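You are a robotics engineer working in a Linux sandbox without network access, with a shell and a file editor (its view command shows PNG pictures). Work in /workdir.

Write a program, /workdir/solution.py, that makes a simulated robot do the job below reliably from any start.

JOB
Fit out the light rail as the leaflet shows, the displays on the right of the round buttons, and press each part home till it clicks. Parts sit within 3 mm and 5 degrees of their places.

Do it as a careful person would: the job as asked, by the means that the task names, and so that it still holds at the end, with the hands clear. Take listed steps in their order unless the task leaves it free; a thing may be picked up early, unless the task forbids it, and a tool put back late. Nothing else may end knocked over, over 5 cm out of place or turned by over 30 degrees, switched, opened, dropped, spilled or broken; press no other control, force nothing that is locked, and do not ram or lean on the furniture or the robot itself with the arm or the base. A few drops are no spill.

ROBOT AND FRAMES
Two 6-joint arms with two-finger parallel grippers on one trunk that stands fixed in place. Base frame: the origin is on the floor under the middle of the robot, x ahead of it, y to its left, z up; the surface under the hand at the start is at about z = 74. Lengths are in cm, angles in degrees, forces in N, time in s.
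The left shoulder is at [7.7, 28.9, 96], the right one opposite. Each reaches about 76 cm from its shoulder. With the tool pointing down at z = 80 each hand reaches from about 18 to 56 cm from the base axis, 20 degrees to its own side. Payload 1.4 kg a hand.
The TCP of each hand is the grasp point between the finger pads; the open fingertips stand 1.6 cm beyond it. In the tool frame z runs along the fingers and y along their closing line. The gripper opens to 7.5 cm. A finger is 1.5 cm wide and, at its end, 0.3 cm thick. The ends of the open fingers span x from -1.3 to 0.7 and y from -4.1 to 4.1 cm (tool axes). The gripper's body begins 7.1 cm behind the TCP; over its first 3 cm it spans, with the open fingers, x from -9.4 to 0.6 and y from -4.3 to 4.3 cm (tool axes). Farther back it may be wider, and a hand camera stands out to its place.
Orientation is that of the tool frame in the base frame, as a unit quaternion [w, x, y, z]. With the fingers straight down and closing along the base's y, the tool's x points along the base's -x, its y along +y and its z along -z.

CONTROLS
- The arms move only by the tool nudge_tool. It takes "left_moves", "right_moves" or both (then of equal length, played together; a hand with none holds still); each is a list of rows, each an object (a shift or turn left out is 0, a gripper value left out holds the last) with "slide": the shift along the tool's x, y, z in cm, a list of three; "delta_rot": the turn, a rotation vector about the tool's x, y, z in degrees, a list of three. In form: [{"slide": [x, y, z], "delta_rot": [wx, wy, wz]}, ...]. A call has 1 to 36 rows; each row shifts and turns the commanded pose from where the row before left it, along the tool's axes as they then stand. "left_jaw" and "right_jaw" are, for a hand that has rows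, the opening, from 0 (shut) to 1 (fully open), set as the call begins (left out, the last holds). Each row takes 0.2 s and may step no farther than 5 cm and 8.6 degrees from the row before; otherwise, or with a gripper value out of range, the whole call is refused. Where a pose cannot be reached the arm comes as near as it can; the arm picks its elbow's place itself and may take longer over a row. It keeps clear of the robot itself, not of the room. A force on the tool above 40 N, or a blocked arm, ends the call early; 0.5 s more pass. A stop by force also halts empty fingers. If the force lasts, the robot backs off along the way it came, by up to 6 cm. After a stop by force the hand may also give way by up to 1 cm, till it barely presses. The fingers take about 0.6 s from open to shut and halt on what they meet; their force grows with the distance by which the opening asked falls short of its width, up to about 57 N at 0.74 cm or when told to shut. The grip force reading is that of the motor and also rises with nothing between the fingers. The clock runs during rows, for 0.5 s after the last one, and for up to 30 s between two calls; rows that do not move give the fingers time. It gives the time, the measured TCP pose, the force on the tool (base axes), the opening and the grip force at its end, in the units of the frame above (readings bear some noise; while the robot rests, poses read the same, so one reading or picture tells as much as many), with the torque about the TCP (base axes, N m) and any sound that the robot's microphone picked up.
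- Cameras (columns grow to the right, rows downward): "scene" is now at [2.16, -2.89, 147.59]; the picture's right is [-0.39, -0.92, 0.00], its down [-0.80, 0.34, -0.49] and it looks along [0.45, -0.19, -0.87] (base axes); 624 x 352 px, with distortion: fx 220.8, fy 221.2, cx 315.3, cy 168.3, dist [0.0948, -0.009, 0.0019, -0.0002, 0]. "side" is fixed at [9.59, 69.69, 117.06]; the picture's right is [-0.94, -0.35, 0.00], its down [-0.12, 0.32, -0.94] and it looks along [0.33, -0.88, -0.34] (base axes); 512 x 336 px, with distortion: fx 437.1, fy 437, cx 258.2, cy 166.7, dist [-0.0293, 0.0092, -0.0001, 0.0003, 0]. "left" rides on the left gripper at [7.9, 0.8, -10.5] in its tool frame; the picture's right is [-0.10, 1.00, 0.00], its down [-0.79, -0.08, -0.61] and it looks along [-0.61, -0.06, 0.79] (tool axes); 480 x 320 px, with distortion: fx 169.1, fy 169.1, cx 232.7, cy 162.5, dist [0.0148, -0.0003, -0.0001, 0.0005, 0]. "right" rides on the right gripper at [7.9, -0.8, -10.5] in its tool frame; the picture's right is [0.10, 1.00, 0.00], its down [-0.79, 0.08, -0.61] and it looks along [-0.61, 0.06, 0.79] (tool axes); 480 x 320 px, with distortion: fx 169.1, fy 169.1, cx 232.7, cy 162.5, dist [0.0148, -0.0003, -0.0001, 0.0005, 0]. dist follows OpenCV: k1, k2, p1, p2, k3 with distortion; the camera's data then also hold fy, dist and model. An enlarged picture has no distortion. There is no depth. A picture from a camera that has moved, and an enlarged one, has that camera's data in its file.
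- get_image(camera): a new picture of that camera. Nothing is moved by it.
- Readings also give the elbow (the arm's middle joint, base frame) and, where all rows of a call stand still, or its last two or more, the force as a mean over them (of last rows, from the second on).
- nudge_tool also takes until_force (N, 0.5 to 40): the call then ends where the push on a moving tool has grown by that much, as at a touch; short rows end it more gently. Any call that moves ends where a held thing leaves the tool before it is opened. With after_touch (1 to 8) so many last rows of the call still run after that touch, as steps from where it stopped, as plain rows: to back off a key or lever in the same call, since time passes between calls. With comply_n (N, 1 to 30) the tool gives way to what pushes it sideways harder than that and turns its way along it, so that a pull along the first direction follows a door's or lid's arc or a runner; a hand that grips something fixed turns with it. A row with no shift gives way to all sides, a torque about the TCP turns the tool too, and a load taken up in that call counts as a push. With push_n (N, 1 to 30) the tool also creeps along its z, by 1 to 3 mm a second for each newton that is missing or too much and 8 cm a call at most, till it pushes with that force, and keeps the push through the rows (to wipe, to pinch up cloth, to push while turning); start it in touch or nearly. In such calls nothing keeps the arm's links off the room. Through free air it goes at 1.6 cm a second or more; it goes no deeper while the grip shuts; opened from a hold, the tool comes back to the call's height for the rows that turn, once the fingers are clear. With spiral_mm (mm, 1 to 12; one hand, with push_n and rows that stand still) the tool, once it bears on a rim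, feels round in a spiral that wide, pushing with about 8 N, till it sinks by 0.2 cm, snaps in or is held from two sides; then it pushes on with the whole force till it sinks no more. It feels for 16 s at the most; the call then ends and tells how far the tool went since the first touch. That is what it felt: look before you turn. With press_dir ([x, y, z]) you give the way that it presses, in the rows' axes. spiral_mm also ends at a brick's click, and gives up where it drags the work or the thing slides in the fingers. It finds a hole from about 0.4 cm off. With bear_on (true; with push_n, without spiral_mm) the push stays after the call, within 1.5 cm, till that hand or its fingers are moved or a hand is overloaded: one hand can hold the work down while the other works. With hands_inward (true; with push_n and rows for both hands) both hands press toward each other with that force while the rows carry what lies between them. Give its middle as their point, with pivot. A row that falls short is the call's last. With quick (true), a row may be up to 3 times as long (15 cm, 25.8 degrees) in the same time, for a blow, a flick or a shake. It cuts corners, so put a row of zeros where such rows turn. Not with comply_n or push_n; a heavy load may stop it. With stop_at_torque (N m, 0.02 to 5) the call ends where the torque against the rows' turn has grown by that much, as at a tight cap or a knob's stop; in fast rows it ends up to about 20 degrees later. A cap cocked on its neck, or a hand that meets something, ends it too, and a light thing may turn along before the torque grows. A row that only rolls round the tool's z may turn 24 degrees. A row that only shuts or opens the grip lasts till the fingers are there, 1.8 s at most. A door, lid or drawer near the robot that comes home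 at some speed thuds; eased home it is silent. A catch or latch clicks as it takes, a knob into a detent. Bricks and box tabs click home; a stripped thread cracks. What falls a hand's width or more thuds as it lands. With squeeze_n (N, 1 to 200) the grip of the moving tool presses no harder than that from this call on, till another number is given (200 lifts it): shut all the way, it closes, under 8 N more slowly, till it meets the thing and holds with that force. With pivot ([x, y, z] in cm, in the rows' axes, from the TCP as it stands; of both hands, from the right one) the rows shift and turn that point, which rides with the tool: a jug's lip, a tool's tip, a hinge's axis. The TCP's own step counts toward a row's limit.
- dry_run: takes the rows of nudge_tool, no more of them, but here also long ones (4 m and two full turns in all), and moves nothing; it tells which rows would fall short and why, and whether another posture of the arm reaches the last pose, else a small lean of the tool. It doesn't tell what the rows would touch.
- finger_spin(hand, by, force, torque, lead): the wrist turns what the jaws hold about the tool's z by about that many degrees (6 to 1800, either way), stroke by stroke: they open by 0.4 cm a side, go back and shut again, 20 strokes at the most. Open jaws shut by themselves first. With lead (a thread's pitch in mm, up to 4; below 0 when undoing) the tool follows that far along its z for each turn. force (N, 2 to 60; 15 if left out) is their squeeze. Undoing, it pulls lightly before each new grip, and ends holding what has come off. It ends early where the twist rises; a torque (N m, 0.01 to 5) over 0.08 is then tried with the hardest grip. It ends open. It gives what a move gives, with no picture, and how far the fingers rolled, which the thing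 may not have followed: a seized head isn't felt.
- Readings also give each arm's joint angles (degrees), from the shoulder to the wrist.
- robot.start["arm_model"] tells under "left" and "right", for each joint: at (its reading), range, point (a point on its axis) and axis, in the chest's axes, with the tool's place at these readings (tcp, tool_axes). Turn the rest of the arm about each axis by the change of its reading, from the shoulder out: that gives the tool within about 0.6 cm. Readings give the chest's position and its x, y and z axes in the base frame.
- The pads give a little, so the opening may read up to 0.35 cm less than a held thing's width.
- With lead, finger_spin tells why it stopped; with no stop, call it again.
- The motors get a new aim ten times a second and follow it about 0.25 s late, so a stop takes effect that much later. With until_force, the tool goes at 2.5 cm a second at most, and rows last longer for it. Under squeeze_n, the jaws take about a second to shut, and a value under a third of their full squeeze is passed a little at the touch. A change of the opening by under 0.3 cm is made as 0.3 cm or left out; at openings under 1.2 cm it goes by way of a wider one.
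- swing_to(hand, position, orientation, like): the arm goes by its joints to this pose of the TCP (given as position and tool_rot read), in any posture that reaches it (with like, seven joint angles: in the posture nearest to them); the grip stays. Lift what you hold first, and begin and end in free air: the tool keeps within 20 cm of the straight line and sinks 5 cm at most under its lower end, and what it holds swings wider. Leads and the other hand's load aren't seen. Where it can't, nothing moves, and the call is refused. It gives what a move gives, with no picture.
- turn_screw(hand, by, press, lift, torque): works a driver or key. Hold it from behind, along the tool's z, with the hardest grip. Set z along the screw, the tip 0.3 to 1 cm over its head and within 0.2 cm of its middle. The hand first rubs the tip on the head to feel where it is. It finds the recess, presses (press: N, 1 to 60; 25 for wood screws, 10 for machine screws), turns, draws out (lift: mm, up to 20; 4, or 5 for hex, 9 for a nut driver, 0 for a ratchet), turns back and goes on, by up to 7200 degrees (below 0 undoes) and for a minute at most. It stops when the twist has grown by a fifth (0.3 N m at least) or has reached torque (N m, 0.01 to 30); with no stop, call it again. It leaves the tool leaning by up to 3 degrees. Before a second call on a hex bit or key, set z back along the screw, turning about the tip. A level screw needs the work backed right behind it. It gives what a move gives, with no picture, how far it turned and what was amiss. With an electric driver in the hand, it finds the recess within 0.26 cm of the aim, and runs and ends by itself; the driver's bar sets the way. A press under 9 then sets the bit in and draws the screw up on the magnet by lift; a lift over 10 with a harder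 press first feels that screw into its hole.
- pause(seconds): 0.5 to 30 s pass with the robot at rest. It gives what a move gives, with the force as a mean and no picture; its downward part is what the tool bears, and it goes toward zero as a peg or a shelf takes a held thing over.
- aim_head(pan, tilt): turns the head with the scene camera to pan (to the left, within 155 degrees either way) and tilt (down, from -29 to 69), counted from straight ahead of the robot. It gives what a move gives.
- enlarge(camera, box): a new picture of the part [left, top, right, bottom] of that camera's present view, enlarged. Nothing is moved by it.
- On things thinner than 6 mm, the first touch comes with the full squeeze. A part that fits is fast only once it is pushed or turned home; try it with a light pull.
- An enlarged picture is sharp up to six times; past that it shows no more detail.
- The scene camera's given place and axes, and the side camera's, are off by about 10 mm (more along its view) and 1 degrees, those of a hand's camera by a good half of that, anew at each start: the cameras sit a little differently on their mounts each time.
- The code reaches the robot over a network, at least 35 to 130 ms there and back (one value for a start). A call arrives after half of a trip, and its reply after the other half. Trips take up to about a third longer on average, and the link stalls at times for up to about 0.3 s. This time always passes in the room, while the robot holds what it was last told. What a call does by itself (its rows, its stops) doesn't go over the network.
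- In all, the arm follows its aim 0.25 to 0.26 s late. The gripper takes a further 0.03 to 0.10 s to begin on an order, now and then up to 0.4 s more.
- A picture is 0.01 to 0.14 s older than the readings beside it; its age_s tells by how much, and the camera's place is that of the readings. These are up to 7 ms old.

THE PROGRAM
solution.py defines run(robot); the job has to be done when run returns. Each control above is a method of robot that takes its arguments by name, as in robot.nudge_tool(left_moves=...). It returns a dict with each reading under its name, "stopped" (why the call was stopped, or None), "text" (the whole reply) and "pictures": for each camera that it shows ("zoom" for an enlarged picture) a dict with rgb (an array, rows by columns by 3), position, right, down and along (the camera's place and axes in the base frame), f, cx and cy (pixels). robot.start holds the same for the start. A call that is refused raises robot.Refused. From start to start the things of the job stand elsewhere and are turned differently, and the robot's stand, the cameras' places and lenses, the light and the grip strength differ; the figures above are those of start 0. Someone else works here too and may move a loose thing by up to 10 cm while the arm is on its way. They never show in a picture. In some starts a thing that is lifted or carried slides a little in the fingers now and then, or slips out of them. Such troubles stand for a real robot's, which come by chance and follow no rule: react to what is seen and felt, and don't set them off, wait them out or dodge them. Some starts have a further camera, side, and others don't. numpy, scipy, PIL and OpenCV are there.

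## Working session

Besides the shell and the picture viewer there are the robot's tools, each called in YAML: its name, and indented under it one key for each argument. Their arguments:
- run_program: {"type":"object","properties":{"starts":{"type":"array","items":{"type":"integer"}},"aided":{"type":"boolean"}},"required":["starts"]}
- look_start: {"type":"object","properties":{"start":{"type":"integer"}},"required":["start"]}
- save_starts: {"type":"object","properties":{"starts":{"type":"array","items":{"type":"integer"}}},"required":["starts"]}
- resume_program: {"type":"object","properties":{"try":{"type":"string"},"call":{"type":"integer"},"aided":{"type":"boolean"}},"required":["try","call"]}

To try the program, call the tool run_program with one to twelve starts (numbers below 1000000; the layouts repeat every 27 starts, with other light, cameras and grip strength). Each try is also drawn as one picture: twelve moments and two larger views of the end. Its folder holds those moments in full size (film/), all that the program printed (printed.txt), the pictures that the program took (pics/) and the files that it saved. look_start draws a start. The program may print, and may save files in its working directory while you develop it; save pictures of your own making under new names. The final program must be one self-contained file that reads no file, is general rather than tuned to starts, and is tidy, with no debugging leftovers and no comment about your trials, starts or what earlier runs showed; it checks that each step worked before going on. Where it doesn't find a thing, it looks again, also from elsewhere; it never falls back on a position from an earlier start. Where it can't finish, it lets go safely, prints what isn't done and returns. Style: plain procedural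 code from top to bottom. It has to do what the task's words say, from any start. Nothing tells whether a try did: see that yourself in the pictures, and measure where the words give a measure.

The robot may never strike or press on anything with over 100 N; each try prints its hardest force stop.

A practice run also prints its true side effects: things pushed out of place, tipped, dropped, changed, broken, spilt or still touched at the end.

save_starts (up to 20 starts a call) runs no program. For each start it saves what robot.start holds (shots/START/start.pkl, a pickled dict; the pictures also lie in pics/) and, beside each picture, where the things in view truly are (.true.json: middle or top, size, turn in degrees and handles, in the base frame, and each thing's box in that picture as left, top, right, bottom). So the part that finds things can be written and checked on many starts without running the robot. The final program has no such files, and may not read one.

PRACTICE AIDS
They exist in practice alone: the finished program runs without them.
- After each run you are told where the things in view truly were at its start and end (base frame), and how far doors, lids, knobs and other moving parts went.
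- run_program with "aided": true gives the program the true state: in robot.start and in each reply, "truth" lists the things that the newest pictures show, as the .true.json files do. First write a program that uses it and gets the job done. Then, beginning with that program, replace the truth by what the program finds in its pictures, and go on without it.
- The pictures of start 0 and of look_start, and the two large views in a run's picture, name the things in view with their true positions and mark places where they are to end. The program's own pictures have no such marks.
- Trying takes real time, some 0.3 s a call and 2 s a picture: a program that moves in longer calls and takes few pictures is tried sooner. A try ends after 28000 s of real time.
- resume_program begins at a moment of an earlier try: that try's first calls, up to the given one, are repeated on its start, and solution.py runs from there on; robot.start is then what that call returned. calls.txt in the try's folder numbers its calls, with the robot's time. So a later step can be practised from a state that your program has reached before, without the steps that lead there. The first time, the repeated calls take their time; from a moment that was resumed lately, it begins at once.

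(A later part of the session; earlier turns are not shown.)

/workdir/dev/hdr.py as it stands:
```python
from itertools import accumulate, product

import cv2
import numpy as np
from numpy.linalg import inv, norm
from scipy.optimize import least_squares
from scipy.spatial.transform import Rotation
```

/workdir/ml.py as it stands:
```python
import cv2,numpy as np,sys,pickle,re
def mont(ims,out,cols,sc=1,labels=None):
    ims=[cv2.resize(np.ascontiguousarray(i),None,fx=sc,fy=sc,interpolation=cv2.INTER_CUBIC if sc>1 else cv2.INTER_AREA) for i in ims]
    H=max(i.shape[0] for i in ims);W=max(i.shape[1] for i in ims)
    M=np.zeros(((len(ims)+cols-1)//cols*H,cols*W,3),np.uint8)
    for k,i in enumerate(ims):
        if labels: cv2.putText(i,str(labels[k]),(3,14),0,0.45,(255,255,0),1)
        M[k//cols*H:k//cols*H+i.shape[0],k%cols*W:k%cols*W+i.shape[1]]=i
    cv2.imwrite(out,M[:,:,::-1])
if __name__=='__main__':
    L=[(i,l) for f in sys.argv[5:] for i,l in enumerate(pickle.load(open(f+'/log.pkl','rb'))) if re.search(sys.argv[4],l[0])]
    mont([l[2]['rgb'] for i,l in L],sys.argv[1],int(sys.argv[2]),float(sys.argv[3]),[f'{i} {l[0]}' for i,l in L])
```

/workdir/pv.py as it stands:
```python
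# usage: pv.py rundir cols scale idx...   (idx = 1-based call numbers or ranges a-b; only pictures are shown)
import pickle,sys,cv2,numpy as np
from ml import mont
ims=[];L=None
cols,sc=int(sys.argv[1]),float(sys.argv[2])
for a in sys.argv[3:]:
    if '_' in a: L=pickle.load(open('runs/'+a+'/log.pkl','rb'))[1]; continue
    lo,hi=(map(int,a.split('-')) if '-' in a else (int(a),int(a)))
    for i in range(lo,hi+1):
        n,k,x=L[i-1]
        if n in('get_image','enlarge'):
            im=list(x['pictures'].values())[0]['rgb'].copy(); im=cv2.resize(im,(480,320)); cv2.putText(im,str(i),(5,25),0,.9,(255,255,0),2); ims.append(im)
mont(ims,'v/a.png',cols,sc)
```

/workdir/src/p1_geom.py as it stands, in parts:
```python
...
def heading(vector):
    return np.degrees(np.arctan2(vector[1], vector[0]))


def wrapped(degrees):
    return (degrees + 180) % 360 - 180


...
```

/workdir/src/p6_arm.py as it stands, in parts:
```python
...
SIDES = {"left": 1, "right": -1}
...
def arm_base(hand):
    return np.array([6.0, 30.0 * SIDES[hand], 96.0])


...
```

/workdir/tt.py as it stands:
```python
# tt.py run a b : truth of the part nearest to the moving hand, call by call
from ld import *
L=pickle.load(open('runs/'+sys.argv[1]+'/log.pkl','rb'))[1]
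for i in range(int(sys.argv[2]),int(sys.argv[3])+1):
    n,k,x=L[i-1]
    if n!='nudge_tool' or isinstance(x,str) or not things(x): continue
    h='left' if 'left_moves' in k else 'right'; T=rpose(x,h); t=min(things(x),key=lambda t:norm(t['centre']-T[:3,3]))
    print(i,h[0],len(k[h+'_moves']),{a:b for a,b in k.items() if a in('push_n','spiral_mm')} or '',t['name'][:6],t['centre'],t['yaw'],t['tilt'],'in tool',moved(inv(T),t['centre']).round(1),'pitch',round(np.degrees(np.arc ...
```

```bash
cd /workdir && grep -A1 " seen " runs/009_*/out.txt | grep -v '^--' | paste - - | awk -F'\t' '{n=split($1,a," "); split($2,b," "); print a[n-1],a[n],substr(a[1],15,1),substr(a[1],25),b[2],b[3]}' | sort -n | head -12; sed -n '/^\[236\]/,/^\[372\]/p' runs/009_start3/out.txt | cut -c1-110; python tt.py 009_start3 276 345 | grep -B1 push_n | cut -c1-140
```

```text
0.09 0.76 5 [57] blank cover
0.45 0.57 3 [141] blank cover
0.45 0.77 3 [284] blank cover
0.46 0.87 3 [393] end terminator
0.50 0.72 3 [337] blank cover
0.50 0.92 9 [938] end terminator
0.50 1.00 5 [409] end terminator
0.51 0.67 6 [234] end terminator
0.51 0.98 3 [443] end terminator
0.52 0.80 6 [187] end terminator
0.52 1.00 9 [982] end terminator
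0.54 0.96 3 [569] red module
[236] DONE blank cover True
[248] SURVEY [('blank cover', [76.0, -46.0, 75.0, 0.0, -0.0, -4.0])]
[260] SURVEY [('blank cover', [76.0, -46.0, 75.0, 0.0, -0.0, -4.0])]
[272] SURVEY [('blank cover', [76.0, -46.0, 75.0, 0.0, -0.0, -5.0])]
[275]   seen [-0.61 -0.1   0.69 -0.05 -0.11  0.34] 0.64 0.71
[275] blank cover left inf True [0, 0] [ 75.07 -46.21] [ 43.98 -31.65]
[275]   drag [-0.64 -0.77  0.  ] 3.51 (array([ -15.93,   81.11,   35.78,   18.15,    2.23, -102.77]), np.float
[284]   seen [ 0.18 -1.61  0.91 89.87 -8.05 -8.24] 0.45 0.77
[284] blank cover left inf True [0, 0] [ 75.11 -47.82] [ 43.98 -31.65]
[284]   drag [-0.77  0.64  0.  ] 3.44 (array([ -18.4 ,   77.76,   43.14,    9.15,    2.43, -102.96]), np.float
[294]   seen [ -1.37  -1.04  -1.65 -88.09  22.82  22.85] 0.70 0.67
[294] blank cover left inf True [0, 0] [ 74.22 -45.87] [ 43.98 -31.65]
[294]   drag [-0.94  0.34  0.  ] 3.51 (array([ -16.34,   78.41,   41.66,   14.97,    2.25, -102.74]), np.float
[306]   seen [ -1.58  -0.57  -0.33   0.11   0.   -10.88] 0.75 0.62
[306] blank cover right 6.44 False [-50, -50] [ 72.83 -46.82] [ 34. -24.]
[308]   check [-0.2   0.06 -0.35 -0.02 -0.01  0.2 ] 0.10
[313]   seen [ 0.12  1.24 -0.15  0.   -0.   14.6 ] 0.79 0.58
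[313] blank cover left inf True [0, 0] [ 72.88 -45.57] [ 43.98 -31.65]
[313]   drag [-0.94  0.34  0.  ] 3.57 (array([ -16.37,   78.06,   39.83,   22.15,    2.06, -102.54]), np.float
[325]   seen [  1.61  -0.58  -0.25   0.04  -0.01 -15.87] 0.77 0.63
[325] blank cover left inf True [0, 0] [ 74.59 -45.62] [ 43.98 -31.65]
[325]   drag [-0.94  0.34  0.  ] 3.51 (array([-16.93,  83.94,  30.54,  20.59,   2.85, -87.14]), np.float64(8.3
[337]   seen [ -3.02  -0.37   1.43  -8.91 -89.61  -8.9 ] 0.50 0.72
[337] blank cover left inf True [-90, 0] [ 71.58 -46.11] [ 43.98 -31.65]
[337]   drag [-0.87  0.5   0.  ] 3.62 (array([ -17.23,   74.54,   40.77,   29.73,    1.86, -102.34]), np.float
[358] SURVEY [('blank cover', [66.0, -43.0, 75.0, -125.0, 5.0, 125.0])]
[370] SURVEY [('blank cover', [66.0, -43.0, 75.0, -125.0, 5.0, 125.0])]
[373]   seen [ 0.43 -0.07  0.1  -1.02  0.01 -0.  ] 0.57 1.00
[373] end terminator left 6.37 False [0, 0] [40.68 20.04] [30.55 22.95]
[375]   check [ 0.08  0.1  -0.04  0.01  0.01  0.01] 1.00
[378]   at [-0.08  0.01  0.08  0.09  0.09 -0.01] [-1.1, 0.1, 6.2]
[379]   shut 1.96
[382]   held [-0.08 -0.01  0.04  0.    0.23  0.01] 0.75 18
[384]   held [-0.01 -0.    0.    0.    0.03  0.  ] 0.75 18
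[386]   down [ 0.3   0.04 -0.09 -0.32  0.02 -0.02] [-0.2, 0.2, -0.5]
[393]   seen [-0.36  1.48 -0.31 -0.97 -0.04  0.  ] 0.46 0.87
[393] end terminator right 3.39 True [-45, 45] [31.98 22.48] [ 44.04 -41.6 ]
[395]   check [-0.27  0.02 -0.07 -0.   -0.    0.2 ] 0.76
[398]   at [ 0.11  0.03  0.02 -0.07  0.26  0.06] [-1.6, -3.6, 3.3]
[399]   shut 1.98
[402]   held [-0.18  0.01 -0.16  0.02 -0.24  0.05] 0.65 11
[402]   slid [-0.25  0.02 -0.04 -0.02  8.41  0.04] 0.76 13
[405]   held [ 0.01  0.   -0.   -0.   -0.01  0.  ] 0.75 12
[405]   rail [-0.12 -0.11 -0.14  0.3   0.03 -0.  ] 0.97 318 off [ 2.38  0.23  5.56 -0.1  -0.4  -0.03]
[408]   held [-0.    0.   -0.    0.   -0.02  0.  ] 0.76 13
[408]   rail [-0.19 -0.14 -0.07  0.31  0.04  0.07] 0.95 280 off [ 0.16 -0.01  2.32 -0.14 -0.09 -0.01]
[411]   held [ 0.    0.   -0.    0.   -0.02  0.  ] 0.67 12
[411]   slid [ 0.1   0.   -0.17  0.02 -1.93  0.02] 1.00 17
[411]   rail [-0.24 -0.17 -0.02  0.34  0.04  0.08] 0.95 279 off [ 0.16  0.02  1.45 -0.22 -1.98 -0.02]
[414]   held [ 0.   -0.   -0.    0.   -0.02  0.  ] 0.71 12
[414]   rail [-0.12 -0.06 -0.05  0.39  0.03 -0.05] 0.94 272 off [-0.18 -0.15  1.1  -0.16  0.    0.1 ]
[417]   held [-0.    0.   -0.    0.   -0.01  0.  ] 0.88 15
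[417]   rail [-0.04 -0.04 -0.04  0.43  0.02 -0.15] 0.95 280 off [-0.08  0.1   1.18 -0.02  0.   -0.  ]
[418]   pushed 16 [-0.35 -0.29  0.32 -1.38  4.84 -0.06] [-15.9, -9.3, 16.1]  813.6
[419] STOP in row 8 (right hand): it sank and bears again, or is held from two sides
[419] SOUND snap
[419]   pushed 26 [-0.06 -0.11  0.07  2.32  4.67 -0.17] [0.7, -0.3, 6.4]  817.1 /  [-0.08, 0.08, -0.49]
[421] DONE end terminator True
[425]   seen [ 0.25 -0.39  0.1   1.82 -0.01 -0.  ] 0.56 0.92
[425] end terminator left 9.87 False [-5, -5] [48.6   6.24] [30.19 -1.08]
[427]   check [ 0.14 -0.39  0.15  0.    0.   -0.28] 0.97
[430]   at [-0.01  0.    0.02 -0.08 -0.1   0.13] [0.2, -0.1, 1.3]
[431]   shut 1.96
[434]   held [ 0.09 -0.01  0.04  0.01  0.08  0.01] 0.73 16
[436]   held [-0.   -0.    0.    0.    0.02  0.  ] 0.74 17
[438]   down [ 0.28 -0.04 -0.    0.22  0.04 -0.13] [-0.8, 0.4, 0.2]
[443]   seen [0.6  0.24 0.2  2.17 0.04 0.  ] 0.51 0.98
[443] end terminator left 4.57 True [-40, 50] [29.92 -0.93] [43.79  4.25]
[445]   check [ 0.28 -0.02  0.01  0.    0.    0.61] 0.81
[448]   at [ 0.04  0.05 -0.05 -0.12 -0.11 -0.39] [0.4, -0.2, -0.3]
[449]   shut 1.94
[452]   held [-0.02 -0.01  0.02  0.04  0.17  0.01] 1.00 16
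[455]   held [-0.   -0.    0.01  0.    0.05  0.  ] 1.00 16
[455]   rail [ 0.44  0.12 -0.34  0.01 -0.11 -0.08] 0.90 252 off [ 2.   -0.01  5.68  0.73 -0.58 -0.12]
[458]   held [-0.   -0.    0.    0.    0.02  0.  ] 0.94 15
[458]   rail [ 0.17  0.08 -0.36  0.05 -0.14  0.2 ] 0.96 216 off [ 0.35 -0.07  2.31 -0.01  0.09 -0.33]
[461]   held [ 0.   -0.   -0.    0.   -0.02  0.  ] 0.75 12
[461]   rail [ 0.14  0.06 -0.4   0.04 -0.14  0.23] 0.94 201 off [-0.04 -0.02  1.46 -0.3   0.1  -0.24]
[462]   pushed 16 [-0.26 -0.09 -0.3  -1.75  4.18 -0.27] [-13.0, 0.0, 20.2]  879.7
[463]   pushed 26 [ 0.36  0.09 -0.07 -0.97  4.97  4.53] [1.9, 2.4, 11.6]  896.5 /  [-0.12, -0.14, 0.12]
[464]   pushed 30 [ 0.37  0.01 -0.11 -1.72  5.92  4.67] [-5.3, 6.2, 28.7]  898.7
[466]   held [-0.    0.   -0.01 -0.   -0.02 -0.  ] 0.81 13
[466]   rail [ 0.47 -0.01 -0.83 -0.2  -0.11  0.34] 0.97 187 off [ 0.1   0.1   0.29 -1.28  5.75  4.52]
[474] SOUND snap
[474]   pressed 22 [-0.1   0.16  0.63] [-2.8, -1.5, 22.3]
[476] DONE end terminator True
[481]   seen [-0.34 -0.01  1.   -0.24 -0.27  1.03] 0.67 0.99
[481] blue module right 3.01 False [-25, -25] [ 60.59 -46.5 ] [30.  0.]
[483]   check [-0.12  0.05 -0.18 -0.05 -0.12 -0.46] 0.85
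[486]   at [ 0.04 -0.01  0.08  0.04 -0.12 -0.06] [-0.9, 0.9, 0.1]
[487]   shut 3.91
[490]   held [-0.02  0.01 -0.02 -0.03 -0.84  0.03] 0.91 121
[492]   held [ 0.01 -0.   -0.01 -0.05 -0.13 -0.03] 0.87 116
[494]   down [ 0.03  0.08  0.3   0.22 -0.16 -0.11] [-0.1, -1.0, 12.8]
[500]   seen [-0.05  0.07  0.24 -0.12  0.21 -0.06] 0.71 1.00
[500] blue module right 0.00 True [0, 0] [29.99 -0.09] [43.85 -6.9 ]
[502]   check [-0.1   0.07  0.02  0.   -0.04  0.15] 0.93
[505]   at [-0.01  0.04  0.09 -0.06 -0.03  0.19] [0.2, -0.5, 0.4]
[506]   shut 3.93
[509]   held [ 0.07 -0.01 -0.13 -0.28  0.16  0.23] 0.82 108
[512]   held [ 0.    0.   -0.01 -0.01 -0.07  0.  ] 0.88 115
[512]   rail [ 0.06  0.51  0.29  0.17 -0.19  0.04] 0.84 154 off [-0.   -0.55  6.52  0.12  0.68 -0.52]
[515]   held [-0.    0.   -0.   -0.01 -0.06  0.  ] 0.90 118
[515]   rail [ 0.06  0.52  0.31  0.17 -0.17  0.1 ] 0.81 158 off [ 0.08 -0.16  2.28 -0.5   0.04 -0.2 ]
[518]   held [ 0.    0.   -0.   -0.   -0.03 -0.02] 0.90 118
[518]   rail [ 0.01  0.49  0.35  0.15 -0.12  0.18] 0.73 154 off [0.02 0.04 1.11 0.01 0.1  0.13]
[519] SOUND snap
[519]   pushed 16 [ 0.04  0.03  0.19  0.42 -0.17  0.07] [-1.6, 1.5, 13.6]  989.7
[522] DONE blue module True
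[526]   seen [ 0.5   0.59  0.52 -0.25 -0.12 -1.38] 0.58 0.79
[526] red module left 5.23 False [-30, -30] [60.94  8.47] [30.  0.]
[528]   check [ 0.03 -0.27  0.08 -0.06 -0.06  0.13] 0.72
[531]   at [-0.08 -0.06  0.03 -0.38 -0.01 -0.17] [0.7, -0.2, 0.3]
[532]   shut 6.53
[535]   held [-0.03 -0.02  0.06 -0.33 -0.58  0.55] 0.81 132
[537]   held [ 0.01 -0.   -0.02  0.03 -0.3  -0.02] 0.94 153
[539]   down [-0.08 -0.11 -0.26 -0.28 -0.17 -0.07] [1.2, 0.2, -1.6]
[546]   seen [-0.1   0.65  0.22  0.33  0.11 -0.48] 0.58 0.97
[546] red module right 0.00 True [0, 0] [30.34  0.57] [ 43.91 -16.8 ]
[548]   check [-0.09  0.03  0.14  0.05 -0.    0.15] 0.96
[551]   at [ 0.05  0.09 -0.01  0.38  0.03  0.11] [0.4, 0.3, 0.5]
[552]   shut 3.93
[554] STOP in row 4 (right hand): the held thing left the tool
[554] LOST
[565] SURVEY [('red module', [30.0, 0.0, 75.0, 0.0, -0.0, -53.0]), ('blank cover', [68.0, -12.0, 75.0, 0.0, -0
[569]   seen [0.17 0.55 0.3  0.1  0.09 0.1 ] 0.54 0.96
[569] red module right 0.00 True [0, 0] [30.43  0.59] [ 43.91 -16.8 ]
[571]   check [-0.09  0.02  0.04  0.06 -0.01  0.16] 0.96
[574]   at [ 0.05  0.02 -0.02 -0.18 -0.07  0.09] [-0.8, -1.4, 0.1]
[575]   shut 3.94
[578]   held [-0.05  0.02 -0.08  0.32 -0.22 -0.06] 0.95 121
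[581]   held [-0.    0.   -0.    0.02 -0.02 -0.01] 0.96 124
[581]   rail [0.01 0.24 0.24 0.31 0.35 0.08] 0.77 173 off [-0.02 -0.39  6.29 -0.15  0.01 -0.1 ]
[584]   held [-0.01  0.    0.01  0.01 -0.02 -0.  ] 0.96 123
[584]   rail [0.04 0.29 0.2  0.31 0.4  0.  ] 0.81 165 off [-0.07 -0.01  2.59 -0.09  0.04 -0.25]
[587]   held [-0.02 -0.    0.01  0.01 -0.06 -0.  ] 0.91 117
[587]   rail [ 0.05  0.29  0.22  0.31  0.44 -0.03] 0.71 154 off [-0.05 -0.06  1.25 -0.11  0.01 -0.24]
[588]   pushed 16 [ 0.   -0.08  0.36  0.09 -0.15 -0.23] [0.3, 2.1, 16.0]  1120.4
[589] STOP in row 8 (right hand): it sank and bears again, or is held from two sides
[589] SOUND snap
[589]   pushed 26 [ 0.01 -0.11  0.21  1.21 -0.02  0.09] [1.9, -0.2, 5.2]  1127.8 /  [-0.03, -0.01, -0.29]
[591] DONE red module True
[594]   seen [-0.24 -0.15  0.27 -0.01  0.2   0.86] 0.72 0.99
[594] yellow module right 0.00 True [0, 0] [ 33.   -13.96] [ 43.96 -26.7 ]
[596]   check [-0.04 -0.05  0.    0.06 -0.12  0.  ] 0.99
[599]   at [ 0.02  0.03 -0.02 -0.13  0.07 -0.08] [0.0, 1.1, 1.1]
[600]   shut 3.91
[603]   held [-0.02  0.01  0.01 -0.03 -0.94  0.1 ] 0.72 93
[604] STOP in row 5 (right hand): the held thing left the tool
[604] LOST
[614] SURVEY [('yellow module', [35.0, -16.0, 76.0, 53.0, -90.0, -90.0]), ('blank cover', [68.0, -12.0, 75.0, 
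[617]   seen [-0.19  0.15 -0.21 -0.16 -0.33  0.01] 0.75 0.75
[617] yellow module right 10.68 False [-5, -5] [ 34.8  -15.63] [29.71  0.8 ]
[619]   check [-0.15  0.17 -0.05  0.04 -0.04  0.12] 0.85
[622]   at [-0.03  0.05 -0.06  0.14 -0.05 -0.01] [-0.2, -0.5, 1.0]
[623]   shut 6.53
[626]   held [-0.02 -0.01 -0.11 -0.37 -0.92  0.32] 0.89 135
[628]   held [ 0.01 -0.   -0.02 -0.06  0.14  0.03] 0.92 137
[630]   down [-0.04  0.33  0.06 -0.49 -0.02 -0.05] [-3.3, -1.6, 14.4]
[636]   seen [-0.1   0.28 -0.05 -0.59  1.2   0.19] 0.62 0.83
[636] yellow module right 6.13 False [-49, 40] [29.6   0.81] [ 30. -20.]
[638]   check [-0.02 -0.07 -0.22  0.14 -0.18  0.67] 0.87
[642]   at [ 0.01 -0.04 -0.02 -0.02 -0.31  0.01] [-1.2, -0.9, 0.2]
[643]   shut 6.57
[646]   held [-0.12  0.01 -0.14  0.65 -0.97 -0.86] 0.88 120
[647] STOP in row 17 (right hand): the held thing left the tool
[647] LOST
[657] SURVEY [('yellow module', [28.0, -14.0, 75.0, -0.0, -0.0, 31.0]), ('blank cover', [68.0, -12.0, 75.0, 0.
[660]   seen [ 0.28 -0.01  0.14 -0.   -0.2   0.4 ] 0.59 1.00
[660] yellow module right 0.04 True [5, 5] [ 28.28 -13.92] [ 43.96 -26.7 ]
[662]   check [-0.04 -0.07 -0.02  0.04 -0.07 -0.04] 0.98
[665]   at [ 0.02 -0.04 -0.06  0.15 -0.21 -0.23] [0.2, 0.1, 0.4]
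[666]   shut 3.93
[669]   held [ 0.08  0.01 -0.07  0.04 -0.17  0.14] 0.90 117
[672]   held [ 0.    0.   -0.    0.   -0.04  0.02] 0.95 125
[672]   rail [-0.14  0.11  0.18  0.43  0.03  0.16] 0.76 186 off [ 0.43 -0.    6.55 -0.14 -0.62  0.45]
[675]   held [-0.01  0.    0.01  0.    0.    0.03] 0.98 128
[675]   rail [-0.27  0.1   0.18  0.44  0.06  0.32] 0.73 137 off [ 0.11 -0.    2.45 -0.36 -0.4  -0.44]
[678]   held [ 0.01 -0.   -0.01 -0.   -0.03  0.02] 1.00 130
[678]   rail [-0.18  0.1   0.27  0.45  0.04  0.24] 0.86 154 off [-0.05 -0.08  0.98 -0.03  0.2  -0.45]
[679] SOUND snap
[679]   pushed 16 [-0.14 -0.12  0.06  0.14  0.89 -0.52] [-0.9, -3.2, 14.4]  1292.5
[681] DONE yellow module True
[685]   seen [-0.25 -0.16  0.01  0.07 -0.09 -0.19] 0.75 0.99
[685] green module left 2.50 False [0, 0] [47.55 15.34] [30.  0.]
[687]   check [ 0.08  0.01  0.09 -0.06 -0.07  0.12] 0.98
[690]   at [ 0.02  0.03 -0.01 -0.06 -0.09  0.05] [-0.1, -0.9, 1.3]
[691]   shut 3.96
[694]   held [ 0.02 -0.03 -0.06 -0.34  0.57  0.11] 0.81 105
[696]   held [ 0.01 -0.01 -0.01 -0.06  0.12 -0.02] 0.81 105
[698]   down [-0.05 -0.01 -0.11 -0.09 -0.11  0.13] [0.7, 0.0, -0.3]
[704]   seen [ 0.69  0.31  0.32  0.02 -0.25  3.96] 0.62 0.99
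[704] green module right 0.00 True [0, 0] [30.33  0.68] [ 44.01 -36.63]
[706]   check [-0.1   0.01  0.    0.05 -0.07  0.17] 0.98
[709]   at [ 0.08  0.04  0.05 -0.17 -0.07 -0.02] [0.0, -1.6, -0.2]
[710]   shut 3.93
[713]   held [ 0.03  0.   -0.16 -0.05 -0.03  0.14] 0.81 105
[716]   held [ 0.01  0.   -0.01  0.01  0.    0.01] 0.90 116
[716]   rail [-0.24  0.01  0.27  0.23  0.25 -0.  ] 0.99 195 off [ 0.18  0.    6.27 -0.58 -0.23  0.47]
[719]   held [-0.    0.   -0.    0.01  0.01  0.  ] 0.92 119
[719]   rail [-0.26 -0.03  0.3   0.24  0.28  0.02] 0.99 158 off [ 0.07  0.04  2.53  0.32 -0.2  -0.07]
[722]   held [-0.    0.    0.    0.01  0.05  0.01] 0.95 123
[722]   rail [-0.27  0.02  0.29  0.25  0.3   0.04] 0.99 165 off [ 0.07  0.07  1.36  0.3  -0.18 -0.11]
[723] SOUND snap
[723]   pushed 16 [-0.09 -0.08  0.03 -0.01  0.68 -0.13] [-0.2, -1.7, 12.7]  1368.0
[726] DONE green module True
[730]   seen [ 0.18  0.08 -0.46 -0.11 -0.08  0.34] 0.60 0.87
[730] zone controller left 0.17 True [-5, -5] [34.35 11.88] [43.82 -0.45]
[732]   check [ 0.03 -0.08  0.01  0.04 -0.06 -0.11] 0.82
[735]   at [ 0.15  0.02 -0.04  0.06  0.03  0.21] [-0.4, 0.0, -0.3]
[736]   shut 3.96
[739]   held [-0.09  0.   -0.    0.34 -0.42 -0.24] 0.52 66
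[739]   slid [-0.1   0.    0.01  0.32 -0.53 -0.25] 0.53 69
[742]   held [-0.01 -0.    0.02  0.    0.04 -0.01] 0.73 94
[742]   rail [ 0.24 -0.14 -0.15  1.01 -1.35 -0.39] 0.92 155 off [-0.3   0.21  6.74 -0.62  1.4   0.86]
[745]   held [ 0.01  0.   -0.01  0.02 -0.07  0.01] 0.77 98
[745]   rail [ 0.18 -0.09 -0.09  1.02 -1.49 -0.27] 0.87 159 off [ 0.07  0.04  2.5   0.05  0.21 -0.16]
[748]   held [ 0.01 -0.   -0.02  0.01 -0.13 -0.  ] 0.80 103
[748]   rail [ 0.14 -0.07 -0.11  1.01 -1.53  0.  ] 0.94 163 off [ 0.11  0.02  1.79  0.15 -0.19 -0.37]
[751]   held [ 0.   -0.   -0.02 -0.   -0.3   0.01] 0.79 101
[751]   rail [ 0.09 -0.05 -0.23  1.01 -1.52  0.13] 0.92 162 off [ 0.08  0.01  1.74 -0.08 -0.29 -0.4 ]
[754]   held [-0.01 -0.    0.02 -0.01 -0.09  0.03] 0.56 72
[754]   slid [-0.06 -0.01  0.07 -0.14 -6.15  0.27] 0.87 112
[754]   rail [ 0.1  -0.1  -0.29  1.01 -1.51  0.08] 0.91 168 off [ 0.15 -0.03  1.4   0.03 -6.17 -0.5 ]
[755]   pushed 16 [ 0.08 -0.01  1.32 -0.07 -5.95 -0.57] [-1.6, 2.0, 16.6]  1410.3
[756] STOP in row 8 (left hand): it sank and bears again, or is held from two sides
[756] SOUND snap
[756]   pushed 26 [-0.33  0.08  0.11 -0.34  1.46  0.52] [-7.9, 3.7, 2.1]  1421.0 /  [0.01, -0.05, -1.4]
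[758] DONE zone controller True
[761]   seen [ 0.08  0.23  0.19  1.08 -0.07 -0.  ] 0.77 0.91
[761] beacon left 3.39 True [-45, 45] [54.86 15.76] [43.81  0.75]
[763]   check [ 0.18  0.12  0.23 -0.02 -0.01  0.45] 0.84
[766]   at [ 0.09 -0.01 -0.06 -0.14 -0.23 -0.16] [-1.3, 1.1, -0.9]
[767]   shut 2.98
[770]   held [-0.01 -0.02 -0.05 -0.   -0.46 -0.01] 0.76 22
[773]   held [ 0.   -0.    0.02  0.    0.1   0.  ] 1.00 29
[773]   rail [ 0.15  0.05 -0.28 -0.94  0.34 -0.12] 0.93 302 off [ 2.06  0.18  5.98  0.58 -0.57 -0.61]
[776]   held [-0.   -0.    0.01 -0.    0.07 -0.  ] 0.89 25
[776]   rail [ 0.08  0.03 -0.26 -0.95  0.35 -0.11] 0.89 245 off [0.03 0.01 2.37 0.05 0.05 0.16]
[779]   held [-0.01 -0.    0.01 -0.    0.08 -0.  ] 0.81 22
[779]   rail [ 0.12  0.03 -0.26 -0.96  0.39 -0.1 ] 0.89 255 off [-0.03 -0.05  1.26  0.12  0.09  0.2 ]
[780]   pushed 16 [-0.26  0.07 -0.36  0.05  4.08  0.42] [-0.3, 12.4, 14.7]  1454.1
[781]   pushed 26 [-0.16 -0.05 -0.2   2.5   8.58 -1.58] [-5.5, 12.7, 14.7]  1470.9 /  [0.2, 0.15, 0.09]
[782]   pushed 30 [-0.49  0.02 -0.59  3.79 14.37 -0.54] [-4.4, 17.4, 30.6]  1473.1
[784]   held [-0. -0. -0. -0. -0. -0.] 0.07 2
[784]   slid [ 0.09 -0.01  0.38 -0.02  1.25 -0.02] 0.87 26
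[784]   rail [-0.03  0.15 -0.86 -0.84 -0.23 -0.17] 0.79 307 off [-0.78  0.   -0.13  4.01 16.32 -0.59]
[793] SOUND snap
[793]   pressed 22 [0.06 0.21 0.67] [-3.9, 0.0, 20.1]
[795] DONE beacon True
[797] OPEN ['blank cover']
[797] cpu 289.32
278 r 4  blank  [73.9, -44.7, 75.1] -5.0 0 in tool [-1.7 -1.5  2. ] pitch 15 0.0 [1.5, -0.9, 0.5] 
279 r 8 {'push_n': 2} blank  [74.1, -44.7, 75.2] -5.0 10 in tool [-1.6 -1.3  1.4] pitch 16 0.0 [-3.9, 0.9, 3.0] 
280 r 13 {'push_n': 2} blank  [73.5, -46.7, 76.0] -15.0 90 in tool [2.6 1.6 1.5] pitch 16 0.0 [3.1, -1.3, -0.8] 
--
288 r 2  blank  [73.5, -46.7, 76.0] -15.0 90 in tool [-1.1 -2.7  1.8] pitch 18 0.0 [-2.9, 0.9, 0.5] 
289 r 8 {'push_n': 2} blank  [73.7, -46.7, 76.1] -15.0 90 in tool [-1.1 -2.6  1.4] pitch 19 0.0 [-2.4, 1.4, 3.1] 
290 r 12 {'push_n': 2} blank  [73.1, -44.5, 75.1] 14.0 0 in tool [-0.5  1.2  3.8] pitch 19 0.0 [1.1, -1.3, 1.8] 
--
297 r 4  blank  [73.1, -44.5, 75.1] 14.0 0 in tool [-1.2 -1.7  1.8] pitch 15 0.0 [-4.4, 1.3, 1.4] 
298 r 8 {'push_n': 2} blank  [73.2, -44.5, 75.2] 14.0 7 in tool [-1.2 -1.6  1.3] pitch 16 0.0 [0.8, -0.6, 2.6] 
299 r 13 {'push_n': 2} blank  [71.6, -44.8, 75.3] 3.0 49 in tool [-1.5  2.2  3.3] pitch 17 0.0 [2.3, -0.6, 1.8] 
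--
331 r 2  blank  [73.0, -44.8, 75.3] 1.0 14 in tool [-0.6 -1.8  0.9] pitch 2 0.0 [-2.8, 1.3, 2.6] 
332 r 8 {'push_n': 2} blank  [73.1, -44.8, 75.3] 1.0 20 in tool [-0.7 -1.8  0.8] pitch 2 0.0 [0.9, 0.9, 2.4] 
333 r 12 {'push_n': 2} blank  [70.0, -44.4, 75.5] -9.0 90 in tool [-1.6  2.5  2. ] pitch 2 0.0 [2.8, -0.7, 0.0] 
--
341 r 2  blank  [70.0, -44.4, 75.5] -9.0 90 in tool [-0.9 -1.7  2.5] pitch 10 0.0 [1.3, -1.0, -0.4] 
342 r 8 {'push_n': 2} blank  [69.9, -44.4, 75.5] -10.0 90 in tool [-0.9 -1.8  1.6] pitch 11 0.0 [-0.8, 0.4, 1.5] 
343 r 13 {'push_n': 2} blank  [65.8, -41.9, 75.5] 177.0 90 in tool [-1.2 -1.6  1.4] pitch 13 0.0 [3.9, -1.4, 2.7] 
```

```bash
cd /workdir && python pv.py 4 .8 009_start3 237-240 275 284 294 303 305 347-350
```

```text
(no output)
```

View /workdir/v/a.png

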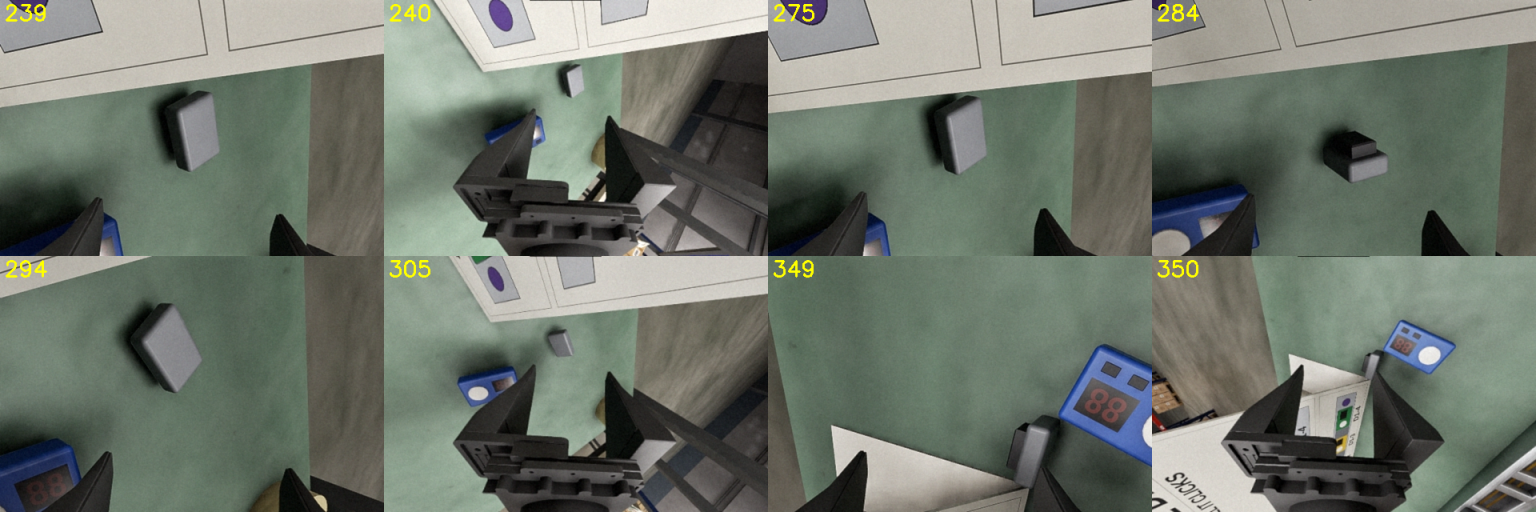

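```bash
cd /workdir && cat > a_.py <<'E'
from ld import *
for n in range(27):
    T={}
    for f in glob.glob(f'shots/{n}/pics/*.true.json')+glob.glob(f'shots/{n+27}/pics/*.true.json'):
        j=json.load(open(f)); j=j['things'] if isinstance(j,dict) else j
        for t in j:
            c=t.get('centre') or t.get('middle')
            if c: T[(t['name'],round(c[0]),round(c[1]))]=(t,c)
    o=[]
    for t,c in T.values():
        h=min(SIDES,key=lambda h:norm((c-arm_base(h))[:2])); r=norm((c-arm_base(h))[:2])
        if r>63: o.append(f"{t['name'][-6:]}({c[0]:.0f},{c[1]:.0f}) r{r:.1f} y{wrapped(t.get('yaw',0)-heading(c-arm_base(h))):.0f}")
    if o: print(n,len(T),*o)
E
python a_.py
```

```text
0 12 eaflet(75,-16) r70.8 y-108
2 11  cover(65,-54) r63.4 y-21
3 11  cover(74,-45) r69.5 y7
4 11  cover(67,-51) r64.2 y-159
5 11  cover(71,-36) r65.0 y27
6 11 module(70,14) r65.6 y-57
7 11 roller(78,20) r73.0 y-116
8 11 inator(72,32) r66.0 y-128 module(69,42) r63.9 y28
11 11  cover(75,-29) r68.7 y112
12 11  cover(72,-28) r65.6 y-59
13 11 module(70,7) r67.9 y110
17 11 roller(64,-5) r63.5 y120 module(74,28) r67.9 y-108 inator(69,3) r68.7 y-121
18 11 module(61,-61) r63.1 y-42
20 11  cover(71,-34) r64.7 y103
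21 11 module(74,-36) r68.0 y-1
24 11 module(67,-52) r64.7 y-28
```

```bash
cd /workdir && python tt.py 009_start5 336 354 | cut -c1-140; grep -h "pressed" runs/009_start[56]/out.txt; python tt.py 009_start6 536 551 | cut -c1-140
```

```text
337 r 8 {'push_n': 16} blank  [48.2, -20.4, 77.6] 89.0 3 in tool [ 0.1 -0.1  0.4] pitch 1 3.9 [-1.7, -2.5, 17.5] 
338 r 8 {'push_n': 26, 'spiral_mm': 6} blank  [48.3, -20.5, 77.6] 91.0 5 in tool [0.2 0.  0.5] pitch 4 3.9 [3.0, 0.2, 10.4] 
339 r 8 {'push_n': 30} blank  [48.3, -20.5, 77.6] 91.0 6 in tool [ 0.3  0.4 -0.2] pitch 4 3.9 [-0.5, -2.8, 28.7] 
342 r 2  blank  [48.4, -20.4, 77.4] 91.0 5 in tool [ 0.4 -0.2  0. ] pitch 5 5.57 [3.6, -3.4, 28.4] 
343 r 5  blank  [48.1, -20.5, 77.2] 90.0 14 in tool [1.  0.5 3.6] pitch 1 5.61 [-0.4, -0.8, -0.8] 
344 r 3  blank  [48.1, -20.5, 77.2] 90.0 14 in tool [ 0.2 -1.   5.8] pitch 4 5.61 [1.9, -0.6, -1.4] 
345 r 5  blank  [48.1, -20.5, 77.2] 90.0 14 in tool [ 0.2 -1.2 11.3] pitch 4 5.61 [-0.1, -0.1, -1.1] 
346 r 2  blank  [48.1, -20.5, 77.2] 90.0 14 in tool [ 0.1 -1.2 11.4] pitch 4 0.0 [0.6, 0.2, -0.3] 
347 r 3  blank  [48.1, -20.5, 77.2] 90.0 14 in tool [-0.9 -0.9  7.7] pitch 0 0.0 [-2.1, -0.6, 0.7] 
348 r 4  blank  [48.1, -20.5, 77.2] 90.0 14 in tool [-0.6 -0.6  3.6] pitch 0 0.0 [0.1, 0.7, 1.1] 
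349 r 2  blank  [48.1, -20.5, 77.2] 90.0 14 in tool [-0.7 -0.6  3.2] pitch 0 0.0 [0.4, 0.5, -0.1] 
350 r 8 {'push_n': 22} blank  [48.1, -20.5, 77.2] 90.0 14 in tool [-0.8 -0.5  2.7] pitch 0 0.0 [-3.7, -4.1, 21.7] 
351 r 8 {'push_n': 30} blank  [48.1, -20.5, 77.2] 90.0 14 in tool [-0.7 -0.2  2.2] pitch 0 0.0 [-2.8, -6.0, 28.2] 
352 r 8 {'push_n': 30} blank  [48.1, -20.5, 77.2] 90.0 14 in tool [-0.7 -0.1  2. ] pitch 0 0.0 [-2.3, -6.2, 29.6] 
353 r 5  blank  [48.1, -20.5, 77.2] 90.0 14 in tool [-0.8 -1.3  5.8] pitch -1 0.0 [2.0, -0.4, -0.7] 
354 r 3  blank  [48.1, -20.5, 77.2] 90.0 14 in tool [-0.5 -0.9  7.5] pitch -1 0.0 [-0.1, -0.2, -0.7] 
[124]   pressed 22 [-0.1   0.11 -0.27] [-1.6, -5.4, 19.1]
[185]   pressed 22 [-0.13 -0.01  0.43] [0.5, -4.3, 22.8]
[350]   pressed 22 [-0.03  0.06  0.56] [-3.7, -4.1, 21.7]
[351]   pressed 30 [-0.29 -0.    0.12] [-2.8, -6.0, 28.2]
[352]   pressed 30 [-0.38 -0.01 -0.09] [-2.3, -6.2, 29.6]
[474]   pressed 22 [-0.25 -0.05  0.31] [0.1, -4.1, 22.9]
[79]   pressed 22 [-0.22  0.14 -0.39] [0.2, -4.1, 22.0]
[140]   pressed 22 [-0.15  0.16  0.46] [-0.2, -4.1, 22.0]
[181]   pressed 22 [-0.17  0.21  0.49] [-1.0, -3.9, 21.8]
[549]   pressed 22 [-0.07  0.22  0.63] [-4.8, -0.4, 20.6]
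537 l 8 {'push_n': 16} beacon [48.1, 2.0, 80.4] 99.0 5 in tool [-0.8 -0.5  0.2] pitch 50 3.0 [-2.4, 10.9, 13.6] 
538 l 8 {'push_n': 26, 'spiral_mm': 6} beacon [48.2, 2.1, 80.5] 100.0 8 in tool [-0.6 -0.5  0.3] pitch 53 3.0 [-0.4, 5.1, 9.8] 
539 l 8 {'push_n': 30} beacon [48.2, 2.1, 80.5] 100.0 9 in tool [-0.3 -0.6 -0. ] pitch 59 2.96 [-8.4, 14.1, 25.6] 
542 l 2  beacon [48.0, 2.0, 80.4] 87.0 0 in tool [-0.2 -0.5  0. ] pitch 60 4.45 [0.0, -0.7, 0.8] 
543 l 5  beacon [48.0, 2.0, 80.4] 87.0 0 in tool [-1.2 -0.3  2.8] pitch 58 4.14 [0.7, -0.6, -1.8] 
544 l 5  beacon [48.0, 2.0, 80.4] 87.0 0 in tool [-3.3  0.   7. ] pitch 59 4.14 [3.6, 0.3, -1.0] 
545 l 2  beacon [48.0, 2.0, 80.4] 87.0 0 in tool [-3.4 -0.   7.1] pitch 58 0.0 [-2.4, -0.6, 0.2] 
546 l 36  beacon [48.0, 2.0, 80.4] 87.0 0 in tool [-0.4  2.6  6.9] pitch -13 0.0 [4.2, -2.9, 0.5] 
547 l 9  beacon [48.0, 2.0, 80.4] 87.0 0 in tool [ 0.9 -1.1  8.4] pitch -1 0.0 [-1.4, 0.8, -0.9] 
548 l 4  beacon [48.0, 2.0, 80.4] 87.0 1 in tool [ 0.7 -0.8  4.1] pitch -1 0.0 [2.3, -1.6, 3.9] 
549 l 8 {'push_n': 22} beacon [48.0, 2.0, 80.3] 87.0 0 in tool [ 0.6 -0.7  3.6] pitch 0 0.0 [-4.8, -0.4, 20.6] snap
550 l 5  beacon [48.0, 2.0, 80.3] 87.0 0 in tool [ 0.7 -1.6  7. ] pitch -2 0.0 [-2.7, 2.0, -0.7] 
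551 l 2  beacon [48.0, 2.0, 80.3] 87.0 0 in tool [ 0.9 -1.3  8.3] pitch -2 0.0 [-0.8, 0.7, 0.2] 
```

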